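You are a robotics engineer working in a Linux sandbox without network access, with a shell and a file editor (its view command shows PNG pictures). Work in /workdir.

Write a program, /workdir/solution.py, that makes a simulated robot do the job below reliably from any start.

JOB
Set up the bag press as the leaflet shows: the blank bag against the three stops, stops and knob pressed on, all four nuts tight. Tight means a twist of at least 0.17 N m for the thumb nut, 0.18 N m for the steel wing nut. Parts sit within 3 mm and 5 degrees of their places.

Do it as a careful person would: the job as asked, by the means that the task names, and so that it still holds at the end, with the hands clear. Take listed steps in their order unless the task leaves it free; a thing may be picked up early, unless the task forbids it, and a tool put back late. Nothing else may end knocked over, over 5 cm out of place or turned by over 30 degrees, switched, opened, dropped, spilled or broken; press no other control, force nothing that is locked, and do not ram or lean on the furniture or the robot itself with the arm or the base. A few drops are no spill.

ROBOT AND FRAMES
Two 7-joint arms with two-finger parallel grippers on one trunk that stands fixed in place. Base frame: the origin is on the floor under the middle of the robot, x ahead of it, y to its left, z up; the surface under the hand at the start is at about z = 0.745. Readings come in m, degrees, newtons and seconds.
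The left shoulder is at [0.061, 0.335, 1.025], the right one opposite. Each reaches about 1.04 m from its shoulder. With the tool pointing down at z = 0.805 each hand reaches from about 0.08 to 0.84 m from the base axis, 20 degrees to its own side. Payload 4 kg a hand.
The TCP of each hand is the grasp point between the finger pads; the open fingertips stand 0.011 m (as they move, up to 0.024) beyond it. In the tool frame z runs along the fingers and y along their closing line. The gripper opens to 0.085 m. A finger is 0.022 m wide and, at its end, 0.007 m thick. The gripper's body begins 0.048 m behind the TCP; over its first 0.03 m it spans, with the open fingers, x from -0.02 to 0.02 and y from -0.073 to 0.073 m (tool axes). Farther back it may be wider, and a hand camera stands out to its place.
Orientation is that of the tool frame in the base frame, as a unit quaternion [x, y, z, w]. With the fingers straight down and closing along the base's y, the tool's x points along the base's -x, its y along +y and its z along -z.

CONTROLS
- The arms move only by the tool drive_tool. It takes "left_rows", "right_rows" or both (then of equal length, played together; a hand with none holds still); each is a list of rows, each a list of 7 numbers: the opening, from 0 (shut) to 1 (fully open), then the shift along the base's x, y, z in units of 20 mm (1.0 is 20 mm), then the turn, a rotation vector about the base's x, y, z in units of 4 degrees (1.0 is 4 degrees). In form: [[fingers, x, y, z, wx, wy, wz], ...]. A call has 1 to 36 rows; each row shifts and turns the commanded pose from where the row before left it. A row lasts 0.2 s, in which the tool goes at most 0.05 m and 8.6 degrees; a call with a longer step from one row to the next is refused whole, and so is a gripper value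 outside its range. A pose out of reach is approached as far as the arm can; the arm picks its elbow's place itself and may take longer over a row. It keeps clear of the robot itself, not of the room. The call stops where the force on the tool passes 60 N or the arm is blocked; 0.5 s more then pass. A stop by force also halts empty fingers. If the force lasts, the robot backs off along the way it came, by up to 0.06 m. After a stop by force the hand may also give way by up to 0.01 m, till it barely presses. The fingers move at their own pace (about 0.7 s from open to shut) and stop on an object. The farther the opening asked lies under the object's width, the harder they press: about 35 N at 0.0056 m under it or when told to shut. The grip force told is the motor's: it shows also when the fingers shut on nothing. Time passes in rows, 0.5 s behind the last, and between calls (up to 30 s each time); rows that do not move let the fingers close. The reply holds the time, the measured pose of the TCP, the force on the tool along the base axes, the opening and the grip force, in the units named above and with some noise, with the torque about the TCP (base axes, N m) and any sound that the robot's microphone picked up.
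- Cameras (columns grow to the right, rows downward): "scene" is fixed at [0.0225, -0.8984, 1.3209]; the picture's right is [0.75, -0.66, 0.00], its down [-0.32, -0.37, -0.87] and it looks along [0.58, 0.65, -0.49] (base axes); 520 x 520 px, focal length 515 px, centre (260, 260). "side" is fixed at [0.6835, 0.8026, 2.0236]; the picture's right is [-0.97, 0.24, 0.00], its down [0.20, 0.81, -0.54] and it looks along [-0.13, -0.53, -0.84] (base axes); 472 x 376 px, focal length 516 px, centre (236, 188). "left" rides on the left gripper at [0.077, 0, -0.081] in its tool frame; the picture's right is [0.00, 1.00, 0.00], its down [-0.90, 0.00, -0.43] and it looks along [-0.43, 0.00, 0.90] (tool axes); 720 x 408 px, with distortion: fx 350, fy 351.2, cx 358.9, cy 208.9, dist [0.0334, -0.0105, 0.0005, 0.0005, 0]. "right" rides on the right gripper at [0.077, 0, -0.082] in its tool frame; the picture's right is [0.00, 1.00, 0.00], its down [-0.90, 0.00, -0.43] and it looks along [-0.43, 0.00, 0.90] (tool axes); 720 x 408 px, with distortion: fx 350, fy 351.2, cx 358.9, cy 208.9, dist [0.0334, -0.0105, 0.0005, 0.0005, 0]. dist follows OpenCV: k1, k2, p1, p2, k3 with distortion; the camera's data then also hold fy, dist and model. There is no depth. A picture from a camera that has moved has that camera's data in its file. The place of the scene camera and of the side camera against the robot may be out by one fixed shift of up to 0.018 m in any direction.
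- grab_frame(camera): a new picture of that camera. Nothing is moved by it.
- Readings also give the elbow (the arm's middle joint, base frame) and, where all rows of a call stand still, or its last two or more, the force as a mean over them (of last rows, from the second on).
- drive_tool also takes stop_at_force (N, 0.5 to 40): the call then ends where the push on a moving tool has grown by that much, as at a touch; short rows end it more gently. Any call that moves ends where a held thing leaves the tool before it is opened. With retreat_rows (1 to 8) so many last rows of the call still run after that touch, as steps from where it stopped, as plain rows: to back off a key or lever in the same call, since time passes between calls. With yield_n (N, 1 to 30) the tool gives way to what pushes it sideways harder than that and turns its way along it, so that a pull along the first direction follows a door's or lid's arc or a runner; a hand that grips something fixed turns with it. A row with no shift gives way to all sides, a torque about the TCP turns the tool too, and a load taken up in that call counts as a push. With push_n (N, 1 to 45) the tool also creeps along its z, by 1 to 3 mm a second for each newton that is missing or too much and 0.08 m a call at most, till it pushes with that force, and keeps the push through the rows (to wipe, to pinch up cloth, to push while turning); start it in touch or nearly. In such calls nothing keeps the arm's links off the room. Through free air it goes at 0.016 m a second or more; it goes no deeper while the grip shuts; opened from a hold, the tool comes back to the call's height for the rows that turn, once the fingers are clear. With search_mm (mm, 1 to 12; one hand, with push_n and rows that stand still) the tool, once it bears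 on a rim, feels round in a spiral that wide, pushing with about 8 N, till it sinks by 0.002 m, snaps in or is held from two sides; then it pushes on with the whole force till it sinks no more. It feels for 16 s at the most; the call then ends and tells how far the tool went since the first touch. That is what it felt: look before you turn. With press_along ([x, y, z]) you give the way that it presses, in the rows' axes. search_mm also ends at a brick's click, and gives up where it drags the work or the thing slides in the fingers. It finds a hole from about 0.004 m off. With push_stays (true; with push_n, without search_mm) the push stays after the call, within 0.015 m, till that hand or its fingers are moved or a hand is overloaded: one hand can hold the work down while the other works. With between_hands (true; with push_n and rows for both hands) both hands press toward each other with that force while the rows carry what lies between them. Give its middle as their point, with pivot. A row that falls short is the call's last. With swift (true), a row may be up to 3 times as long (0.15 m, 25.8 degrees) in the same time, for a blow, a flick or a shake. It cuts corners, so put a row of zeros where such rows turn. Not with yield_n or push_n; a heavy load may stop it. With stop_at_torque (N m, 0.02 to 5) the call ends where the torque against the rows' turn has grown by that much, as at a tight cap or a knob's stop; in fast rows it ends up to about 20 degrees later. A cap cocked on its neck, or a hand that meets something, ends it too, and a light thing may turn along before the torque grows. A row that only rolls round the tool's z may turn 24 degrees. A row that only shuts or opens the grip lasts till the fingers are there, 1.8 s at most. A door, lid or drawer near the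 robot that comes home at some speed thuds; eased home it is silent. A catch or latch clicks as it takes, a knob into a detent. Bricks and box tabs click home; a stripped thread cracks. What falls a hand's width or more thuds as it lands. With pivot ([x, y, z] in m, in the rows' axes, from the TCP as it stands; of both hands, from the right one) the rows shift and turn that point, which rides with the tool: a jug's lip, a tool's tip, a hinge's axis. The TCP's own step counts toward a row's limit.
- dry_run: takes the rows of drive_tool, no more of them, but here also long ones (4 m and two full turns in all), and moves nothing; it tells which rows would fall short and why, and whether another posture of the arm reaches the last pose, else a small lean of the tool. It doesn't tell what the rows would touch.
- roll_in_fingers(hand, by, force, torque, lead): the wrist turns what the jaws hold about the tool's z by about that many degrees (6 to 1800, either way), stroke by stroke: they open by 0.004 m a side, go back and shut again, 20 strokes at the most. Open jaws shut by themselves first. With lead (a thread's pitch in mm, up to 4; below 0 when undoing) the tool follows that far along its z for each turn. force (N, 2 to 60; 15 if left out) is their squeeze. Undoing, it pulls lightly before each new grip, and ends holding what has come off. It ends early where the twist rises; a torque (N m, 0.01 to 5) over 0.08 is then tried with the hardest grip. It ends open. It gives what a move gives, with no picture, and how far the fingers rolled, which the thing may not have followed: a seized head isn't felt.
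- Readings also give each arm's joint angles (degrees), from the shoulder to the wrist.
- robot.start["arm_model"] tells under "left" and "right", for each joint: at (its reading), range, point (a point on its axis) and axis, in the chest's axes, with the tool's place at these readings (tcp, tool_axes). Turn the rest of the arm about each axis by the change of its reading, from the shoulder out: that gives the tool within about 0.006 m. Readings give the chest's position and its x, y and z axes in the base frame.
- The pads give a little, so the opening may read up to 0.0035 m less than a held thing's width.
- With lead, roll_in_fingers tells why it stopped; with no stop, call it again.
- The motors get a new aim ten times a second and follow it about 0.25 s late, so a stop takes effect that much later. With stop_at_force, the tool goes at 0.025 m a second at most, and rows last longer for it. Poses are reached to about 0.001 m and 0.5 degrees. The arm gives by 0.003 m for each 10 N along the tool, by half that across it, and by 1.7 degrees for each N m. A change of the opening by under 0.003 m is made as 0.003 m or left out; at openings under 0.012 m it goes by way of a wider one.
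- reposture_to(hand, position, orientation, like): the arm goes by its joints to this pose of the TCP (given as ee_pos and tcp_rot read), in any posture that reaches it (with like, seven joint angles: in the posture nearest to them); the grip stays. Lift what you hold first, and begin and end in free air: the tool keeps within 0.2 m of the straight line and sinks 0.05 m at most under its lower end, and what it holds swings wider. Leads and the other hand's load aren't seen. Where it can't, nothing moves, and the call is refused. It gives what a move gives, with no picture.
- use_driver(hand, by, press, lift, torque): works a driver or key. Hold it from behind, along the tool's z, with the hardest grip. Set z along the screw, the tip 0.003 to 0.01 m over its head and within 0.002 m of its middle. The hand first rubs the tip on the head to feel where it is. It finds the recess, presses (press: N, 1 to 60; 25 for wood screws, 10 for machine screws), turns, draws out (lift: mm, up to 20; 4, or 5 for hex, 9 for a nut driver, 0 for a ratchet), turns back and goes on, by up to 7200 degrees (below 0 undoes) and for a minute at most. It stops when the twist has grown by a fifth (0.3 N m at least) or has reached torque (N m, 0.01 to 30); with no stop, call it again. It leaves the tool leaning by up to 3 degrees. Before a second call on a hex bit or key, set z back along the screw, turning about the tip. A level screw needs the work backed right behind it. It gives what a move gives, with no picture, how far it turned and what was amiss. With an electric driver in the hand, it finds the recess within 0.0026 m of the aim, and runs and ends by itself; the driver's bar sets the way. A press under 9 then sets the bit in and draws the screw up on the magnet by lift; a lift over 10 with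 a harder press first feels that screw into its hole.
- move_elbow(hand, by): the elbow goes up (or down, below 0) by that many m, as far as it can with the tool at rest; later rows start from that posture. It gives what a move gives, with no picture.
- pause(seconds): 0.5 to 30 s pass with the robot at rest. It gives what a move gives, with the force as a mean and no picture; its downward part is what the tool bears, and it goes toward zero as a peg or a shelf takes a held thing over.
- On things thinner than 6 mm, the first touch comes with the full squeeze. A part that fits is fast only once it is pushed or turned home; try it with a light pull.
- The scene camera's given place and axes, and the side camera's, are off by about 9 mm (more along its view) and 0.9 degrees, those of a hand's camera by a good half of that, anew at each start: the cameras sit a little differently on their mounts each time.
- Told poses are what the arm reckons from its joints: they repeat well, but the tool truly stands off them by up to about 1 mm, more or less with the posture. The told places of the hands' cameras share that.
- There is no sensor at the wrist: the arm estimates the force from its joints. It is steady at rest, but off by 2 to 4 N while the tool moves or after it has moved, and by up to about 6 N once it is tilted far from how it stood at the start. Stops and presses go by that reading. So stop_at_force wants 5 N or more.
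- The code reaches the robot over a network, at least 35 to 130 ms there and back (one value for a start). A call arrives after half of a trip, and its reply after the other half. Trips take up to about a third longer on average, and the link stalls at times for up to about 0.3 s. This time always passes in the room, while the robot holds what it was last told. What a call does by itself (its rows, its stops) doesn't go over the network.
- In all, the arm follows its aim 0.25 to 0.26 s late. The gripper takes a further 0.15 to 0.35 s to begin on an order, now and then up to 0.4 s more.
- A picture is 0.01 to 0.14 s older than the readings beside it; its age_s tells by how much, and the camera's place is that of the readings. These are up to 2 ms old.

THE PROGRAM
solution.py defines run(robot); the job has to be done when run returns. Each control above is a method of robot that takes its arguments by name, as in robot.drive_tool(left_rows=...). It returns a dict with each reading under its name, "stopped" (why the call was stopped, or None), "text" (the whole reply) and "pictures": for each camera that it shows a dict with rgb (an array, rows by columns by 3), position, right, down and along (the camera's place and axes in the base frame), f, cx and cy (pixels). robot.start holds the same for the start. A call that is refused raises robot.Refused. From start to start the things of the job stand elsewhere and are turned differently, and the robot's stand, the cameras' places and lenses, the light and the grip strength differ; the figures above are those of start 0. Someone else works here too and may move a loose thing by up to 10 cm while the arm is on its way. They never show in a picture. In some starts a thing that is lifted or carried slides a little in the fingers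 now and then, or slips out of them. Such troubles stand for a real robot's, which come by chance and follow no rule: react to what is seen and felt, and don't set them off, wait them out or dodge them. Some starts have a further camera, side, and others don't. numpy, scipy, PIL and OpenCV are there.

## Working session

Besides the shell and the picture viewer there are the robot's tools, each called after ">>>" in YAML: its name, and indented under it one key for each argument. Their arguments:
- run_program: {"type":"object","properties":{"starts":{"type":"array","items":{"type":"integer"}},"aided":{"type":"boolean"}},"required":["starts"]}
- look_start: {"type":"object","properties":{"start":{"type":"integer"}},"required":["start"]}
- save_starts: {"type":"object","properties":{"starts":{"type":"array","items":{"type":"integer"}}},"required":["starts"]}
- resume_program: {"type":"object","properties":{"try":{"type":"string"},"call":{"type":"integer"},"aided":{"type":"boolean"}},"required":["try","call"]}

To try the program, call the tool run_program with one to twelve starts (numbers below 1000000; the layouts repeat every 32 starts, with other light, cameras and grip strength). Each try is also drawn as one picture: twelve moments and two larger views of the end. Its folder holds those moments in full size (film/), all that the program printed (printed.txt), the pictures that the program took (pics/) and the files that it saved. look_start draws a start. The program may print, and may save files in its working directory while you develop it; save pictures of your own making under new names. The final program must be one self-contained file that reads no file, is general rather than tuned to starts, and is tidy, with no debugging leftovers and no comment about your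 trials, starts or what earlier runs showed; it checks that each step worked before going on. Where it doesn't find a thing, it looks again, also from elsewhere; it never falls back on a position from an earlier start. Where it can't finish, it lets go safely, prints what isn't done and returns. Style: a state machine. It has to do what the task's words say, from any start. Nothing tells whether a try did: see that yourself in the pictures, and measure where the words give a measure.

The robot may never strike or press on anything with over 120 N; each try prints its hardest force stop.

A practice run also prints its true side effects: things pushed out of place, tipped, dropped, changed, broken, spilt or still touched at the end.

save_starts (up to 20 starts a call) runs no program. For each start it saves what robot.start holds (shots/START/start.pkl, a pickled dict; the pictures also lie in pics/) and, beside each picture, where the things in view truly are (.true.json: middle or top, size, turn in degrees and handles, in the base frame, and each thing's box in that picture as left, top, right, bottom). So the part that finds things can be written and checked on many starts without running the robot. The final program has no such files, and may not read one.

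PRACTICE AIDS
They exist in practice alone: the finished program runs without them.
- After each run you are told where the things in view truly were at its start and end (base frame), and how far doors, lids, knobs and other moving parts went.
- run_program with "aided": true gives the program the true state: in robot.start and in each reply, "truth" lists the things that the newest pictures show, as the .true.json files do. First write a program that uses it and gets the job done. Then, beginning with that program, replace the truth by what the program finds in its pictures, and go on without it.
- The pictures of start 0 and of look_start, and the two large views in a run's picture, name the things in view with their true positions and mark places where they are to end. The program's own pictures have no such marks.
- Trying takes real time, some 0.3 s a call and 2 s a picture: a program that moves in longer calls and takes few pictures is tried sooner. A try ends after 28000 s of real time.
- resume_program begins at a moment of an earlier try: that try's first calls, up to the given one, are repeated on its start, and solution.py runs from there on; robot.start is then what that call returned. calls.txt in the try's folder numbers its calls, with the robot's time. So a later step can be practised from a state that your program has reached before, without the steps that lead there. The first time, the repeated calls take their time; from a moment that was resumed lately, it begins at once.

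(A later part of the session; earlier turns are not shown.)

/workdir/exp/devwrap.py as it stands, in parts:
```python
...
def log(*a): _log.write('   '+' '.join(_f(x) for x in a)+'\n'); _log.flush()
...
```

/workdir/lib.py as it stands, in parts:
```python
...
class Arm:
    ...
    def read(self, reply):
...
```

>>> run_program:
  starts: [275,278,280,281,282,283,284]

```text
start 275: the program ran to its end; ended at 3075 s after 1519 calls; force stops 0; side effects: none; picture: runs/038_start275/film.png
truly, at the start (base frame, m): screen rest middle [0.609, -0.178, 0.765], turned -97.0 degrees; screen rest middle [0.434, -0.447, 0.765], turned 152.0 degrees; hinge block middle [0.535, -0.243, 0.764], turned 161.0 degrees; hinge block middle [0.299, -0.074, 0.76], turned -177.0 degrees; hinge bar middle [0.588, 0.332, 0.776], turned -90.0 degrees; hinge keeper middle [0.739, -0.29, 0.758], turned -68.0 degrees; hinge keeper middle [0.591, -0.374, 0.758], turned -130.0 degrees; flat paper bag middle [0.654, 0.34, 0.815], turned -90.0 degrees; small printing screen middle [0.445, 0.332, 0.768], turned -90.0 degrees; clamp jaw middle [0.479, -0.332, 0.759], turned -90.0 degrees; clamp jaw middle [0.479, -0.394, 0.759], turned -90.0 degrees; small squeegee middle [0.663, -0.418, 0.787], turned 67.0 degrees; register stop middle [0.351, -0.225, 0.763], turned -94.0 degrees; register stop middle [0.336, -0.285, 0.763], turned 173.0 degrees; register stop middle [0.339, -0.344, 0.763], turned 108.0 degrees; thumb nut middle [0.417, -0.195, 0.762], turned -90.0 degrees
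truly, at the end (base frame, m): screen rest middle [0.401, 0.103, 0.783], turned -90.0 degrees; screen rest middle [0.4, -0.063, 0.783], turned -91.0 degrees; hinge block middle [0.615, 0.138, 0.782], turned -91.0 degrees; hinge block middle [0.615, -0.098, 0.782], turned -90.0 degrees; hinge bar middle [0.589, 0.019, 0.794], turned -90.0 degrees; hinge keeper middle [0.615, -0.099, 0.797], turned -90.0 degrees; hinge keeper middle [0.615, 0.137, 0.797], turned -90.0 degrees; flat paper bag middle [0.495, 0.0, 0.773], turned -90.0 degrees; small printing screen middle [0.496, 0.021, 0.789], turned -91.0 degrees; clamp jaw middle [0.593, 0.074, 0.795], turned -90.0 degrees; clamp jaw middle [0.592, -0.036, 0.795], turned -90.0 degrees; small squeegee middle [0.358, 0.021, 0.807], turned 90.0 degrees; register stop middle [0.428, -0.102, 0.781], turned 145.0 degrees; register stop middle [0.497, 0.155, 0.781], turned -31.0 degrees; register stop middle [0.428, 0.142, 0.781], turned -157.0 degrees; thumb nut middle [0.618, 0.138, 0.81], turned -39.0 degrees
stop: it slipped out of the fingers
stop: it is not where it was seen
stop: it slipped out of the fingers
stop: it is not where it was seen
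hinge bar: it slipped out of the fingers
keeper: it slipped out of the fingers
keeper: it is not where it was seen
jaw: it slipped out of the fingers
jaw: it is not where it was seen
wing nut: it slipped out of the fingers
wing nut: it is not where it was seen
wing nut: the fingers did not shut on it
The bag press is set up.
left 0 t 3075 real 3848 calls 1519

start 278: the program ran to its end; ended at 2565 s after 1276 calls; force stops 0; side effects: none; picture: runs/038_start278/film.png
truly, at the start (base frame, m): screen rest middle [0.588, -0.418, 0.765], turned 145.0 degrees; screen rest middle [0.472, -0.584, 0.765], turned 17.0 degrees; hinge block middle [0.519, -0.323, 0.764], turned 33.0 degrees; hinge block middle [0.615, -0.549, 0.764], turned -7.0 degrees; hinge bar middle [0.638, 0.182, 0.776], turned -90.0 degrees; hinge keeper middle [0.651, -0.47, 0.758], turned -171.0 degrees; hinge keeper middle [0.674, -0.58, 0.758], turned 163.0 degrees; flat paper bag middle [0.704, 0.19, 0.815], turned -90.0 degrees; small printing screen middle [0.468, 0.165, 0.768], turned -80.0 degrees; clamp jaw middle [0.529, -0.482, 0.759], turned -90.0 degrees; clamp jaw middle [0.529, -0.544, 0.759], turned -90.0 degrees; small squeegee middle [0.675, -0.362, 0.787], turned 81.0 degrees; register stop middle [0.384, -0.344, 0.763], turned 37.0 degrees; register stop middle [0.376, -0.434, 0.763], turned 28.0 degrees; register stop middle [0.385, -0.565, 0.763], turned 85.0 degrees; thumb nut middle [0.446, -0.328, 0.762], turned 100.0 degrees
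truly, at the end (base frame, m): screen rest middle [0.451, -0.046, 0.783], turned -90.0 degrees; screen rest middle [0.451, -0.212, 0.783], turned -90.0 degrees; hinge block middle [0.665, -0.011, 0.782], turned -90.0 degrees; hinge block middle [0.665, -0.247, 0.782], turned -90.0 degrees; hinge bar middle [0.639, -0.128, 0.794], turned -90.0 degrees; hinge keeper middle [0.665, -0.011, 0.797], turned -91.0 degrees; hinge keeper middle [0.665, -0.248, 0.797], turned -90.0 degrees; flat paper bag middle [0.546, -0.15, 0.773], turned -90.0 degrees; small printing screen middle [0.546, -0.129, 0.789], turned -90.0 degrees; clamp jaw middle [0.643, -0.074, 0.795], turned -90.0 degrees; clamp jaw middle [0.643, -0.183, 0.795], turned -90.0 degrees; small squeegee middle [0.409, -0.128, 0.807], turned 90.0 degrees; register stop middle [0.548, 0.006, 0.781], turned 124.0 degrees; register stop middle [0.478, -0.251, 0.781], turned -157.0 degrees; register stop middle [0.478, -0.007, 0.781], turned 138.0 degrees; thumb nut middle [0.669, -0.011, 0.81], turned -162.0 degrees
stop: it is not where it was seen
stop: it slipped out of the fingers
stop: it is not where it was seen
stop: it slipped out of the fingers
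stop: it is not where it was seen
jaw: it slipped out of the fingers
jaw: it is not where it was seen
wing nut: it slipped out of the fingers
wing nut: it is not where it was seen
wing nut: it slipped out of the fingers
wing nut: it slipped out of the fingers
knob: it slipped out of the fingers
knob: it is not where it was seen
The bag press is set up.
left 0 t 2564 real 3351 calls 1276

start 280: the program ran to its end; ended at 2902 s after 1490 calls; force stops 0; side effects: none; picture: runs/038_start280/film.png
truly, at the start (base frame, m): screen rest middle [0.528, -0.35, 0.765], turned -90.0 degrees; screen rest middle [0.466, -0.61, 0.762], turned -86.0 degrees; hinge block middle [0.601, -0.324, 0.764], turned -163.0 degrees; hinge block middle [0.755, -0.492, 0.764], turned 177.0 degrees; hinge bar middle [0.638, 0.182, 0.776], turned -90.0 degrees; hinge keeper middle [0.598, -0.422, 0.758], turned 67.0 degrees; hinge keeper middle [0.592, -0.51, 0.758], turned -135.0 degrees; flat paper bag middle [0.704, 0.19, 0.815], turned -90.0 degrees; small printing screen middle [0.462, 0.266, 0.768], turned -105.0 degrees; clamp jaw middle [0.529, -0.482, 0.759], turned -90.0 degrees; clamp jaw middle [0.529, -0.544, 0.759], turned -90.0 degrees; small squeegee middle [0.697, -0.44, 0.789], turned -90.0 degrees; register stop middle [0.42, -0.374, 0.763], turned 124.0 degrees; register stop middle [0.4, -0.428, 0.763], turned -28.0 degrees; register stop middle [0.401, -0.519, 0.763], turned 52.0 degrees; thumb nut middle [0.482, -0.362, 0.762], turned 152.0 degrees
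truly, at the end (base frame, m): screen rest middle [0.451, -0.047, 0.783], turned -91.0 degrees; screen rest middle [0.45, -0.212, 0.783], turned -90.0 degrees; hinge block middle [0.665, -0.011, 0.782], turned -91.0 degrees; hinge block middle [0.664, -0.249, 0.782], turned -88.0 degrees; hinge bar middle [0.639, -0.13, 0.794], turned -90.0 degrees; hinge keeper middle [0.664, -0.248, 0.797], turned -92.0 degrees; hinge keeper middle [0.665, -0.012, 0.797], turned -90.0 degrees; flat paper bag middle [0.545, -0.148, 0.773], turned -90.0 degrees; small printing screen middle [0.546, -0.129, 0.789], turned -91.0 degrees; clamp jaw middle [0.643, -0.075, 0.795], turned -91.0 degrees; clamp jaw middle [0.642, -0.184, 0.795], turned -90.0 degrees; small squeegee middle [0.408, -0.129, 0.807], turned 90.0 degrees; register stop middle [0.477, -0.252, 0.781], turned -38.0 degrees; register stop middle [0.547, 0.005, 0.781], turned 69.0 degrees; register stop middle [0.477, -0.008, 0.781], turned 132.0 degrees; thumb nut middle [0.668, -0.248, 0.811], turned -65.0 degrees
stop: it slipped out of the fingers
stop: it slipped out of the fingers
stop: it is not where it was seen
stop: it is not where it was seen
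stop: it slipped out of the fingers
rest: it slipped out of the fingers
rest: it is not where it was seen
keeper: it slipped out of the fingers
keeper: it is not where it was seen
keeper: it is not where it was seen
thumb nut: it slipped out of the fingers
thumb nut: it is not where it was seen
wing nut: it slipped out of the fingers
wing nut: it is not where it was seen
gave up wing nut
The bag press is set up.
left 0 t 2902 real 3555 calls 1490

start 281: the program ran to its end; ended at 1938 s after 1022 calls; force stops 0; side effects: none; picture: runs/038_start281/film.png
truly, at the start (base frame, m): screen rest middle [0.684, -0.465, 0.761], turned 87.0 degrees; screen rest middle [0.825, -0.34, 0.765], turned -33.0 degrees; hinge block middle [0.622, -0.256, 0.764], turned -120.0 degrees; hinge block middle [0.742, -0.4, 0.764], turned -4.0 degrees; hinge bar middle [0.686, 0.385, 0.776], turned -98.0 degrees; hinge keeper middle [0.66, -0.319, 0.758], turned -90.0 degrees; hinge keeper middle [0.679, -0.38, 0.758], turned 100.0 degrees; flat paper bag middle [0.754, 0.34, 0.815], turned -90.0 degrees; small printing screen middle [0.521, 0.342, 0.768], turned -7.0 degrees; clamp jaw middle [0.579, -0.332, 0.759], turned -90.0 degrees; clamp jaw middle [0.579, -0.394, 0.759], turned -90.0 degrees; small squeegee middle [0.822, -0.281, 0.787], turned 172.0 degrees; register stop middle [0.415, -0.204, 0.763], turned 5.0 degrees; register stop middle [0.426, -0.286, 0.763], turned 27.0 degrees; register stop middle [0.416, -0.331, 0.763], turned 46.0 degrees; thumb nut middle [0.549, -0.249, 0.762], turned 56.0 degrees
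truly, at the end (base frame, m): screen rest middle [0.501, -0.062, 0.783], turned -90.0 degrees; screen rest middle [0.501, 0.104, 0.783], turned -90.0 degrees; hinge block middle [0.715, -0.098, 0.782], turned -90.0 degrees; hinge block middle [0.715, 0.139, 0.782], turned -90.0 degrees; hinge bar middle [0.689, 0.021, 0.794], turned -90.0 degrees; hinge keeper middle [0.715, -0.097, 0.797], turned -90.0 degrees; hinge keeper middle [0.715, 0.139, 0.797], turned -89.0 degrees; flat paper bag middle [0.596, 0.0, 0.773], turned -90.0 degrees; small printing screen middle [0.596, 0.02, 0.789], turned -90.0 degrees; clamp jaw middle [0.694, 0.076, 0.795], turned -90.0 degrees; clamp jaw middle [0.693, -0.034, 0.795], turned -90.0 degrees; small squeegee middle [0.459, 0.019, 0.807], turned -90.0 degrees; register stop middle [0.597, 0.156, 0.781], turned 145.0 degrees; register stop middle [0.528, -0.102, 0.781], turned 9.0 degrees; register stop middle [0.528, 0.142, 0.781], turned -34.0 degrees; thumb nut middle [0.718, 0.139, 0.81], turned 22.0 degrees
stop: it slipped out of the fingers
stop: it is not where it was seen
hinge block: it slipped out of the fingers
hinge block: it is not where it was seen
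hinge bar: it slipped out of the fingers
keeper: it slipped out of the fingers
thumb nut: it slipped out of the fingers
squeegee: it slipped out of the fingers
The bag press is set up.
left 0 t 1938 real 2409 calls 1022

start 282: the program ran to its end; ended at 3879 s after 1997 calls; force stops 0; side effects: none; picture: runs/038_start282/film.png
truly, at the start (base frame, m): screen rest middle [0.562, -0.231, 0.765], turned -175.0 degrees; screen rest middle [0.594, -0.3, 0.765], turned -128.0 degrees; hinge block middle [0.757, -0.288, 0.764], turned 50.0 degrees; hinge block middle [0.638, -0.242, 0.764], turned 68.0 degrees; hinge bar middle [0.638, 0.332, 0.776], turned -90.0 degrees; hinge keeper middle [0.644, -0.185, 0.758], turned 68.0 degrees; hinge keeper middle [0.6, -0.424, 0.758], turned -158.0 degrees; flat paper bag middle [0.704, 0.34, 0.815], turned -90.0 degrees; small printing screen middle [0.49, 0.374, 0.768], turned -75.0 degrees; clamp jaw middle [0.529, -0.332, 0.759], turned -90.0 degrees; clamp jaw middle [0.529, -0.394, 0.759], turned -90.0 degrees; small squeegee middle [0.707, -0.384, 0.787], turned -2.0 degrees; register stop middle [0.375, -0.181, 0.763], turned 27.0 degrees; register stop middle [0.41, -0.257, 0.763], turned -90.0 degrees; register stop middle [0.437, -0.345, 0.763], turned -176.0 degrees; thumb nut middle [0.467, -0.195, 0.762], turned -90.0 degrees
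truly, at the end (base frame, m): screen rest middle [0.45, -0.062, 0.783], turned -90.0 degrees; screen rest middle [0.45, 0.104, 0.783], turned -89.0 degrees; hinge block middle [0.665, 0.14, 0.782], turned -93.0 degrees; hinge block middle [0.666, -0.097, 0.782], turned -90.0 degrees; hinge bar middle [0.639, 0.022, 0.794], turned -90.0 degrees; hinge keeper middle [0.665, -0.097, 0.797], turned 90.0 degrees; hinge keeper middle [0.665, 0.14, 0.797], turned -92.0 degrees; flat paper bag middle [0.545, 0.002, 0.773], turned -90.0 degrees; small printing screen middle [0.545, 0.021, 0.789], turned -90.0 degrees; clamp jaw middle [0.643, 0.077, 0.795], turned -90.0 degrees; clamp jaw middle [0.643, -0.033, 0.795], turned -90.0 degrees; small squeegee middle [0.408, 0.022, 0.807], turned 90.0 degrees; register stop middle [0.478, -0.101, 0.781], turned 26.0 degrees; register stop middle [0.547, 0.156, 0.781], turned 9.0 degrees; register stop middle [0.477, 0.143, 0.781], turned -124.0 degrees; thumb nut middle [0.668, -0.097, 0.81], turned -54.0 degrees
stop: it slipped out of the fingers
stop: it is not where it was seen
rest: it slipped out of the fingers
rest: it slipped out of the fingers
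rest: it is not where it was seen
hinge block: it slipped out of the fingers
hinge block: it slipped out of the fingers
keeper: it slipped out of the fingers
keeper: it is not where it was seen
thumb nut: it slipped out of the fingers
thumb nut: it is not where it was seen
thumb nut: it slipped out of the fingers
thumb nut: it is not where it was seen
wing nut: it slipped out of the fingers
wing nut: it is not where it was seen
gave up wing nut
knob: it slipped out of the fingers
knob: it is not where it was seen
gave up knob
The bag press is set up.
left 0 t 3879 real 4827 calls 1997

start 283: the program ran to its end; ended at 1526 s after 814 calls; force stops 0; side effects: none; picture: runs/038_start283/film.png
truly, at the start (base frame, m): screen rest middle [0.543, -0.533, 0.765], turned 19.0 degrees; screen rest middle [0.509, -0.307, 0.765], turned -13.0 degrees; hinge block middle [0.492, -0.471, 0.764], turned 5.0 degrees; hinge block middle [0.587, -0.28, 0.764], turned 175.0 degrees; hinge bar middle [0.538, 0.232, 0.776], turned -90.0 degrees; hinge keeper middle [0.459, -0.547, 0.758], turned 59.0 degrees; hinge keeper middle [0.66, -0.419, 0.758], turned -139.0 degrees; flat paper bag middle [0.604, 0.24, 0.815], turned -90.0 degrees; small printing screen middle [0.395, 0.232, 0.768], turned -90.0 degrees; clamp jaw middle [0.429, -0.432, 0.759], turned -90.0 degrees; clamp jaw middle [0.429, -0.494, 0.759], turned -90.0 degrees; small squeegee middle [0.597, -0.39, 0.789], turned -90.0 degrees; register stop middle [0.31, -0.295, 0.763], turned -90.0 degrees; register stop middle [0.264, -0.369, 0.763], turned -143.0 degrees; register stop middle [0.28, -0.418, 0.763], turned -175.0 degrees; thumb nut middle [0.401, -0.283, 0.762], turned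 161.0 degrees
truly, at the end (base frame, m): screen rest middle [0.351, 0.004, 0.783], turned -90.0 degrees; screen rest middle [0.351, -0.163, 0.783], turned -90.0 degrees; hinge block middle [0.565, 0.039, 0.782], turned -92.0 degrees; hinge block middle [0.566, -0.197, 0.782], turned -90.0 degrees; hinge bar middle [0.54, -0.078, 0.794], turned -90.0 degrees; hinge keeper middle [0.565, -0.197, 0.797], turned -90.0 degrees; hinge keeper middle [0.565, 0.039, 0.797], turned -90.0 degrees; flat paper bag middle [0.445, -0.1, 0.773], turned -90.0 degrees; small printing screen middle [0.433, 0.028, 0.805], turned -83.0 degrees; clamp jaw middle [0.429, -0.432, 0.759], turned -90.0 degrees; clamp jaw middle [0.43, -0.496, 0.759], turned -90.0 degrees; small squeegee middle [0.309, -0.078, 0.807], turned 90.0 degrees; register stop middle [0.378, -0.201, 0.781], turned 97.0 degrees; register stop middle [0.447, 0.056, 0.781], turned -110.0 degrees; register stop middle [0.378, 0.043, 0.781], turned -155.0 degrees; thumb nut middle [0.568, -0.197, 0.81], turned -85.0 degrees
stop: it slipped out of the fingers
stop: it slipped out of the fingers
rest: it slipped out of the fingers
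rest: it is not where it was seen
hinge block: it slipped out of the fingers
hinge block: it slipped out of the fingers
hinge block: it is not where it was seen
hinge block: it slipped out of the fingers
keeper: it slipped out of the fingers
thumb nut: it slipped out of the fingers
thumb nut: it is not where it was seen
screen: it slipped out of the fingers
screen: it is not where it was seen
gave up screen
The bag press is set up.
left 0 t 1526 real 1858 calls 814

start 284: the program ran to its end; ended at 2384 s after 1152 calls; force stops 0; side effects: none; picture: runs/038_start284/film.png
truly, at the start (base frame, m): screen rest middle [0.57, -0.24, 0.765], turned -139.0 degrees; screen rest middle [0.634, -0.334, 0.765], turned 178.0 degrees; hinge block middle [0.71, -0.219, 0.764], turned -55.0 degrees; hinge block middle [0.698, -0.324, 0.764], turned 15.0 degrees; hinge bar middle [0.688, 0.282, 0.776], turned -90.0 degrees; hinge keeper middle [0.673, -0.432, 0.758], turned 78.0 degrees; hinge keeper middle [0.807, -0.308, 0.758], turned -86.0 degrees; flat paper bag middle [0.754, 0.29, 0.815], turned -90.0 degrees; small printing screen middle [0.545, 0.268, 0.768], turned 176.0 degrees; clamp jaw middle [0.579, -0.382, 0.759], turned -90.0 degrees; clamp jaw middle [0.579, -0.444, 0.759], turned -90.0 degrees; small squeegee middle [0.73, -0.471, 0.787], turned -86.0 degrees; register stop middle [0.448, -0.271, 0.763], turned -45.0 degrees; register stop middle [0.422, -0.335, 0.763], turned -97.0 degrees; register stop middle [0.42, -0.387, 0.763], turned -115.0 degrees; thumb nut middle [0.517, -0.245, 0.762], turned -90.0 degrees
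truly, at the end (base frame, m): screen rest middle [0.502, 0.054, 0.783], turned -90.0 degrees; screen rest middle [0.502, -0.113, 0.783], turned -90.0 degrees; hinge block middle [0.717, 0.088, 0.782], turned -90.0 degrees; hinge block middle [0.716, -0.149, 0.782], turned -90.0 degrees; hinge bar middle [0.69, -0.031, 0.794], turned -90.0 degrees; hinge keeper middle [0.716, -0.149, 0.797], turned -89.0 degrees; hinge keeper middle [0.717, 0.088, 0.797], turned -90.0 degrees; flat paper bag middle [0.597, -0.05, 0.773], turned -90.0 degrees; small printing screen middle [0.597, -0.03, 0.789], turned -91.0 degrees; clamp jaw middle [0.694, -0.086, 0.795], turned -89.0 degrees; clamp jaw middle [0.694, 0.024, 0.795], turned -90.0 degrees; small squeegee middle [0.459, -0.028, 0.807], turned 90.0 degrees; register stop middle [0.599, 0.105, 0.781], turned 53.0 degrees; register stop middle [0.529, 0.093, 0.781], turned 173.0 degrees; register stop middle [0.529, -0.151, 0.781], turned -49.0 degrees; thumb nut middle [0.679, -0.188, 0.765], turned -130.0 degrees
rest: it slipped out of the fingers
rest: it is not where it was seen
hinge bar: it slipped out of the fingers
hinge bar: the fingers met something on their way down
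thumb nut: it slipped out of the fingers
thumb nut: it is not where it was seen
thumb nut: it slipped out of the fingers
thumb nut: it is not where it was seen
thumb nut: the fingers did not shut on it
thumb nut: it is not where it was seen
thumb nut: no hand can take the thumb nut
thumb nut: no hand can take the thumb nut
thumb nut: no hand can take the thumb nut
gave up thumb nut
screen: it meets something on its way in
screen: it slipped out of the fingers
jaw: it slipped out of the fingers
jaw: it slipped out of the fingers
jaw: it is not where it was seen
squeegee: it slipped out of the fingers
The bag press is set up.
left 0 t 2384 real 3409 calls 1152
```

```bash
cd /workdir && cat > tmp/gu.py <<'E'
import sys,re
L=open(f'/workdir/runs/{sys.argv[1]}/log.txt').read().split('\n')
which=int(sys.argv[2]) if len(sys.argv)>2 else 0; n=int(sys.argv[3]) if len(sys.argv)>3 else 70
g=[i for i,l in enumerate(L) if 'GIVEUP' in l][which]
s=max([i for i,l in enumerate(L[:g]) if 'SLIP' in l] or [g-60])
out=[]
for l in L[s-2:g+1]:
    if l.startswith('      ') or l.startswith(('choose','follow_hunch','   move_elbow')) or 'hunch [' in l and 'None' in l: continue
    out.append(l[:190])
print('\n'.join(out if len(out)<=n else out[:n-8]+['...']+out[-8:]))
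E
python3 tmp/gu.py 038_start280; echo; python3 tmp/gu.py 038_start282 0 45; echo; python3 tmp/gu.py 038_start282 1 40
```

```text
   gripped 0.015 0.015 [0.278 0.116 -0.293]
carry wing nut #925 t1764 v129 right
   SLIP wing nut [23.1 27.9 83.9]
   go failed True emulated: the held thing left the tool [0.026 0.079 0.008]
   TROUBLE it slipped out of the fingers
recover wing nut #929 t1768 v131 right
inspect wing nut #929 t1768 v131 right
   inspect wing nut ([0.579 0.014 0.726] [0.467 -0.541 0.754] 90.5 0 1.162)
plan wing nut #933 t1773 v132 right
   transfer right final 0.626 w 15.0 pick [0.467 -0.541 0.784] -89.5 [-0 0 0] put [0.649 -0.074 0.833] -0.234 [0 0 -0]
grasp wing nut #933 t1773 v132 right
   pregrasp [0.007 -0.162 0] [0 -0 -0.39] (93.3 124.1) 0.734
   gripped 0.015 0.015 [0.237 0.114 -0.393]
carry wing nut #939 t1782 v133 right
   held ([0.523 0.003 0] [-0 -0.003 0]) ([0.437 0.004 0.127] [-0 -0.277 0.001]) (0.646 0.646)
   base [-0.45 0 0] 0.94
seat wing nut #941 t1787 v135 right
   seat [0.041 -1.087 6.7] [-0.344 0.004 0.005] [1 -1.4 1.6] stopped in row 10 (right hand): the force on the t
fasten wing nut #946 t1794 v135 right
screw_wing_nut wing nut #946 t1794 v135 right
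   strokes right 0 183.8 -136.2 6.7
   stroke 6.7 179.8 -121.2 [-0.359 -0.218 0.376] [0.6 -0.6 -1] [-0.19 0.15 0.02] 
   stroke 6.0 93.8 -121.2 [-0.159 0.382 0.514] [-0.5 0 -0.5] [-0.08 0.25 0.04] 
   stroke 5.5 93.8 -121.2 [-0.159 0.382 0.214] [0.9 -0.8 -0.5] [-0.07 0.14 0.06] 
   stroke 5.0 93.8 -121.2 [-0.159 0.582 0.914] [2.4 -1.3 -0.5] [0.14 0.4 0.03] 
   stroke 4.5 93.8 -121.2 [-0.059 -0.318 0.714] [0.4 -1.1 -2.0] [0 0.01 0.01] 
   stroke 4.0 93.8 -121.2 [0.041 0.582 0.714] [1.5 -0.8 -2.2] [-0.02 0.18 -0.03] 
   stroke 3.5 93.8 -121.2 [0.041 0.682 0.214] [0.6 -1.7 -0.9] [0.17 0.05 0.02] 
   stroke 3.0 93.8 -121.2 [0.141 0.382 1.014] [0.9 -0.8 -1] [-0.12 0.21 -0.01] 
   stroke 2.5 93.8 -121.2 [0.241 -0.218 0.814] [0.7 -0.4 -0.6] [-0.07 0.17 0.06] 
   stroke 1.961 93.8 -121.2 [0.141 -0.118 -0.086] [-0.6 -1.5 -1.2] [0.12 0.04 -0.06] 
   stroke 1.461 93.8 -121.2 [0.141 0.282 0.214] [0.4 -1.2 -1.5] [0.08 0.07 0.11] 
   stroke 0.961 93.8 -51.3 [0 0 0] [-0.7 1.2 -1.6] [-0.27 0.04 0.18] stopped in row 19 (right hand): the torque grew by the amoun
   stroke 0.63 154.7 113.6 [0 0 0] [1.3 -0.4 0.7] [-0.02 0.01 0.55] stopped in row 7 (right hand): the torque grew by the amount
check wing nut #1016 t1954 v135 right
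   in place [-0.276 -0.73 -0.293] [-1.078 0.211 143.0] 0.704 0.779
inspect wing nut #1021 t1960 v136 right
   inspect wing nut False
   TROUBLE it is not where it was seen
recover wing nut #1025 t1968 v137 right
search_nearby wing nut #1025 t1968 v137 right
   plate [0.545 -0.13 0.772] -90.2 hunches ()
search wing nut #1025 t1968 v137 right
   plate [0.545 -0.13 0.772] -90.2 hunches ((0.514 white [-144.5 145.1]) (0.304 white [-50.1 -210.0]) (0.242 white [143.5 144.8]) (0.181 white [-110.1 -205.8]) (0.123 white [-236.1 -204.8]) 
search wing nut #1166 t2311 v137 left
   plate [0.545 -0.13 0.772] -90.2 hunches ((0.564 white [57.6 -122.6]) (0.573 white [138.9 -206.3]) (0.291 white [-333.6 -208.2]) (0.013 white [460.5 383.1]) (0.204 white [-198.6 -209.1]) (
search wing nut #1302 t2569 v137 right
   plate [0.545 -0.13 0.772] -90.2 hunches ((0.692 white [315.9 -216.0]) (0.592 white [444.9 -215.5]) (0.464 white [-263.1 -218.4]) (0.272 white [-392.1 -218.9]) (0.419 white [-507.6 -219.4]
search wing nut #1440 t2821 v137 right
   GIVEUP wing nut

   gripped 0.015 0.015 [0.297 -0.133 -0.083]
carry wing nut #824 t1589 v133 right
   SLIP wing nut [-54.7 50.4 90.9]
   go failed True emulated: the held thing left the tool [-0 0 0.001]
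   TROUBLE it slipped out of the fingers
recover wing nut #828 t1594 v135 right
inspect wing nut #828 t1594 v135 right
   inspect wing nut ([-0.635 -2.4 0.408] [0.485 -0.442 0.762] 73.4 90.4 0.923)
plan wing nut #832 t1601 v136 right
   transfer right ROUGH 2.5 w 21.7 pick [0.495 -0.447 0.779] 75.0 [-0 -0 0] put [0.494 -0.251 0.781] 75.0 [-0 -0 0]
grasp wing nut #832 t1601 v136 right
   pregrasp [0.005 -0.44 0] [-0 0 -0.217] (68.4 128.6) 0.52
   gripped 0.022 0.022 [-0.238 0.229 -0.558]
carry wing nut #838 t1616 v137 right
set_down wing nut #840 t1618 v137 right
   set down [0.177 0.251 0.932] None
inspect wing nut #844 t1623 v137 right
   inspect wing nut ([-1.4 0.543 -2.6] [0.483 -0.246 0.761] 73.5 90.0 0.953)
plan wing nut #848 t1628 v138 right
   transfer right STAGE 5.8 w 38.1 pick [0.497 -0.25 0.777] -16.5 [2.8 9.6 -0] put [0.498 -0.261 0.774] 103.5 [62.2 15.0 -0]
grasp wing nut #848 t1628 v138 right
   pregrasp [0.222 0.119 -0] [0 0 0.065] (99.9 161.3) 0.608
   gripped 0.038 0.038 [-0.539 0.335 1.242]
carry wing nut #854 t1641 v139 right
   held ([1.468 -0.012 0.001] [0 0.002 -0]) ([1.512 -0.02 0.116] [0 1.112 -0.001]) (0.567 0.573)
set_down wing nut #857 t1650 v140 right
   set down [-0.112 -0.322 0.466] None
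inspect wing nut #861 t1656 v140 right
   inspect wing nut ([3.2 -1.994 -2.1] [0.498 -0.249 0.754] 31.9 0 1.149)
plan wing nut #866 t1668 v141 left
   transfer left final 1.57 w 39.4 pick [0.496 -0.247 0.785] -58.1 [-8.5 -5.3 0] put [0.648 0.078 0.835] -90.0 [-10.0 -0.003 0]
grasp wing nut #866 t1668 v141 left
   pregrasp [0.01 0.063 0] [0 -0 0.469] (96.9 162.6) 0.585
   gripped 0.038 0.039 [-0.028 -0.218 -0.548]
carry wing nut #872 t1678 v142 left
   held ([0.519 -0.003 0] [0 0.004 -0]) ([0.169 -0.003 0.515] [0.002 1.133 -0.002]) (0.58 0.585)
   base [2.5 2.3 0] 0.973
...
search wing nut #1044 t2068 v146 right
   plate [0.546 0.02 0.772] -90.0 hunches ((0.52 white [90.0 -212.2]) (0.511 white [-146.9 141.9]) (0.395 white [-16.5 -215.2]) (0.173 white [24.0 -215.2]) (0.518 white [-84.0 -206.2]) (0.21
search wing nut #1181 t2365 v146 left
   plate [0.546 0.02 0.772] -90.0 hunches ((0.509 white [61.5 -128.2]) (0.389 white [-178.5 -206.1]) (0.092 white [462.2 378.6]) (0.247 white [-313.5 -209.1]) (0.238 white [304.5 -209.3]) (0
search wing nut #1320 t2624 v146 left
   plate [0.546 0.02 0.772] -90.0 hunches ((0.575 white [351.0 -215.3]) (0.509 white [480.0 -215.4]) (0.521 white [-339.0 -215.1]) (0.32 white [-231.0 -215.1]) (0.221 white [255.0 -215.3]) (
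search wing nut #1465 t2900 v146 right
   GIVEUP wing nut

   gripped 0.024 0.024 [-0.153 0.388 0.366]
carry knob #1477 t2916 v150 right
   SLIP knob [22.8 -126.6 86.2]
   go failed True emulated: the held thing left the tool [-0 0 -0.001]
   TROUBLE it slipped out of the fingers
recover knob #1481 t2922 v152 right
inspect knob #1481 t2922 v152 right
   inspect knob False
   TROUBLE it is not where it was seen
recover knob #1485 t2956 v153 right
track_plate knob #1485 t2956 v153 right
   plate [0.088 -0.318 0] -0.074 (1.043)
search_nearby knob #1489 t2960 v153 right
   plate [0.546 0.02 0.772] -90.1 hunches ((0.838 black [27.5 -110.5]) (0.286 black [74.1 -215.5]) (0.171 black [-30.9 -215.6]) (0.64 black [-55.0 -134.6]) (0.305 black [56.0 -128.5]) (-0.04
search knob #1548 t3086 v153 right
   plate [0.546 0.02 0.772] -90.1 hunches ((0.535 black [-148.3 141.3]) (0.269 black [23.1 -215.5]) (0.284 black [-9.9 -215.6]) (0.464 black [78.6 -215.5]) (0.64 black [30.5 -104.5]) (0.142 
search knob #1688 t3344 v153 left
   plate [0.546 0.02 0.772] -90.1 hunches ((0.506 black [-145.3 145.8]) (0.454 black [24.5 -118.0]) (0.259 black [-59.5 -137.6]) (0.091 black [165.6 -215.4]) (0.312 black [57.5 -137.5]) (-0.
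search knob #1829 t3595 v153 left
   plate [0.546 0.02 0.772] -90.1 hunches ((0.599 black [-278.4 -215.8]) (0.636 black [462.6 -215.1]) (0.683 black [26.0 -106.0]) (0.585 black [291.6 -215.3]) (0.28 black [-404.4 -215.9]) (0
search knob #1972 t3840 v153 right
   GIVEUP knob
```

```bash
cd /workdir; ls; wc -l src/*.py
```

```text
__pycache__
build.py
conf.sh
dev.py
exp
harness.py
lg.py
lib.py
meas.py
mon.py
pics
py
runs
rv.py
shots
solution.py
src
start0
sv.py
tmp
tr.sh
tv.py
x.sh
   419 src/a_geom.py
   113 src/b_shapes.py
   142 src/b_things.py
   179 src/c_arm.py
   125 src/d_calib.py
   198 src/e_find.py
   349 src/f_world.py
   398 src/g_plan.py
   708 src/h_job.py
  2631 total
```

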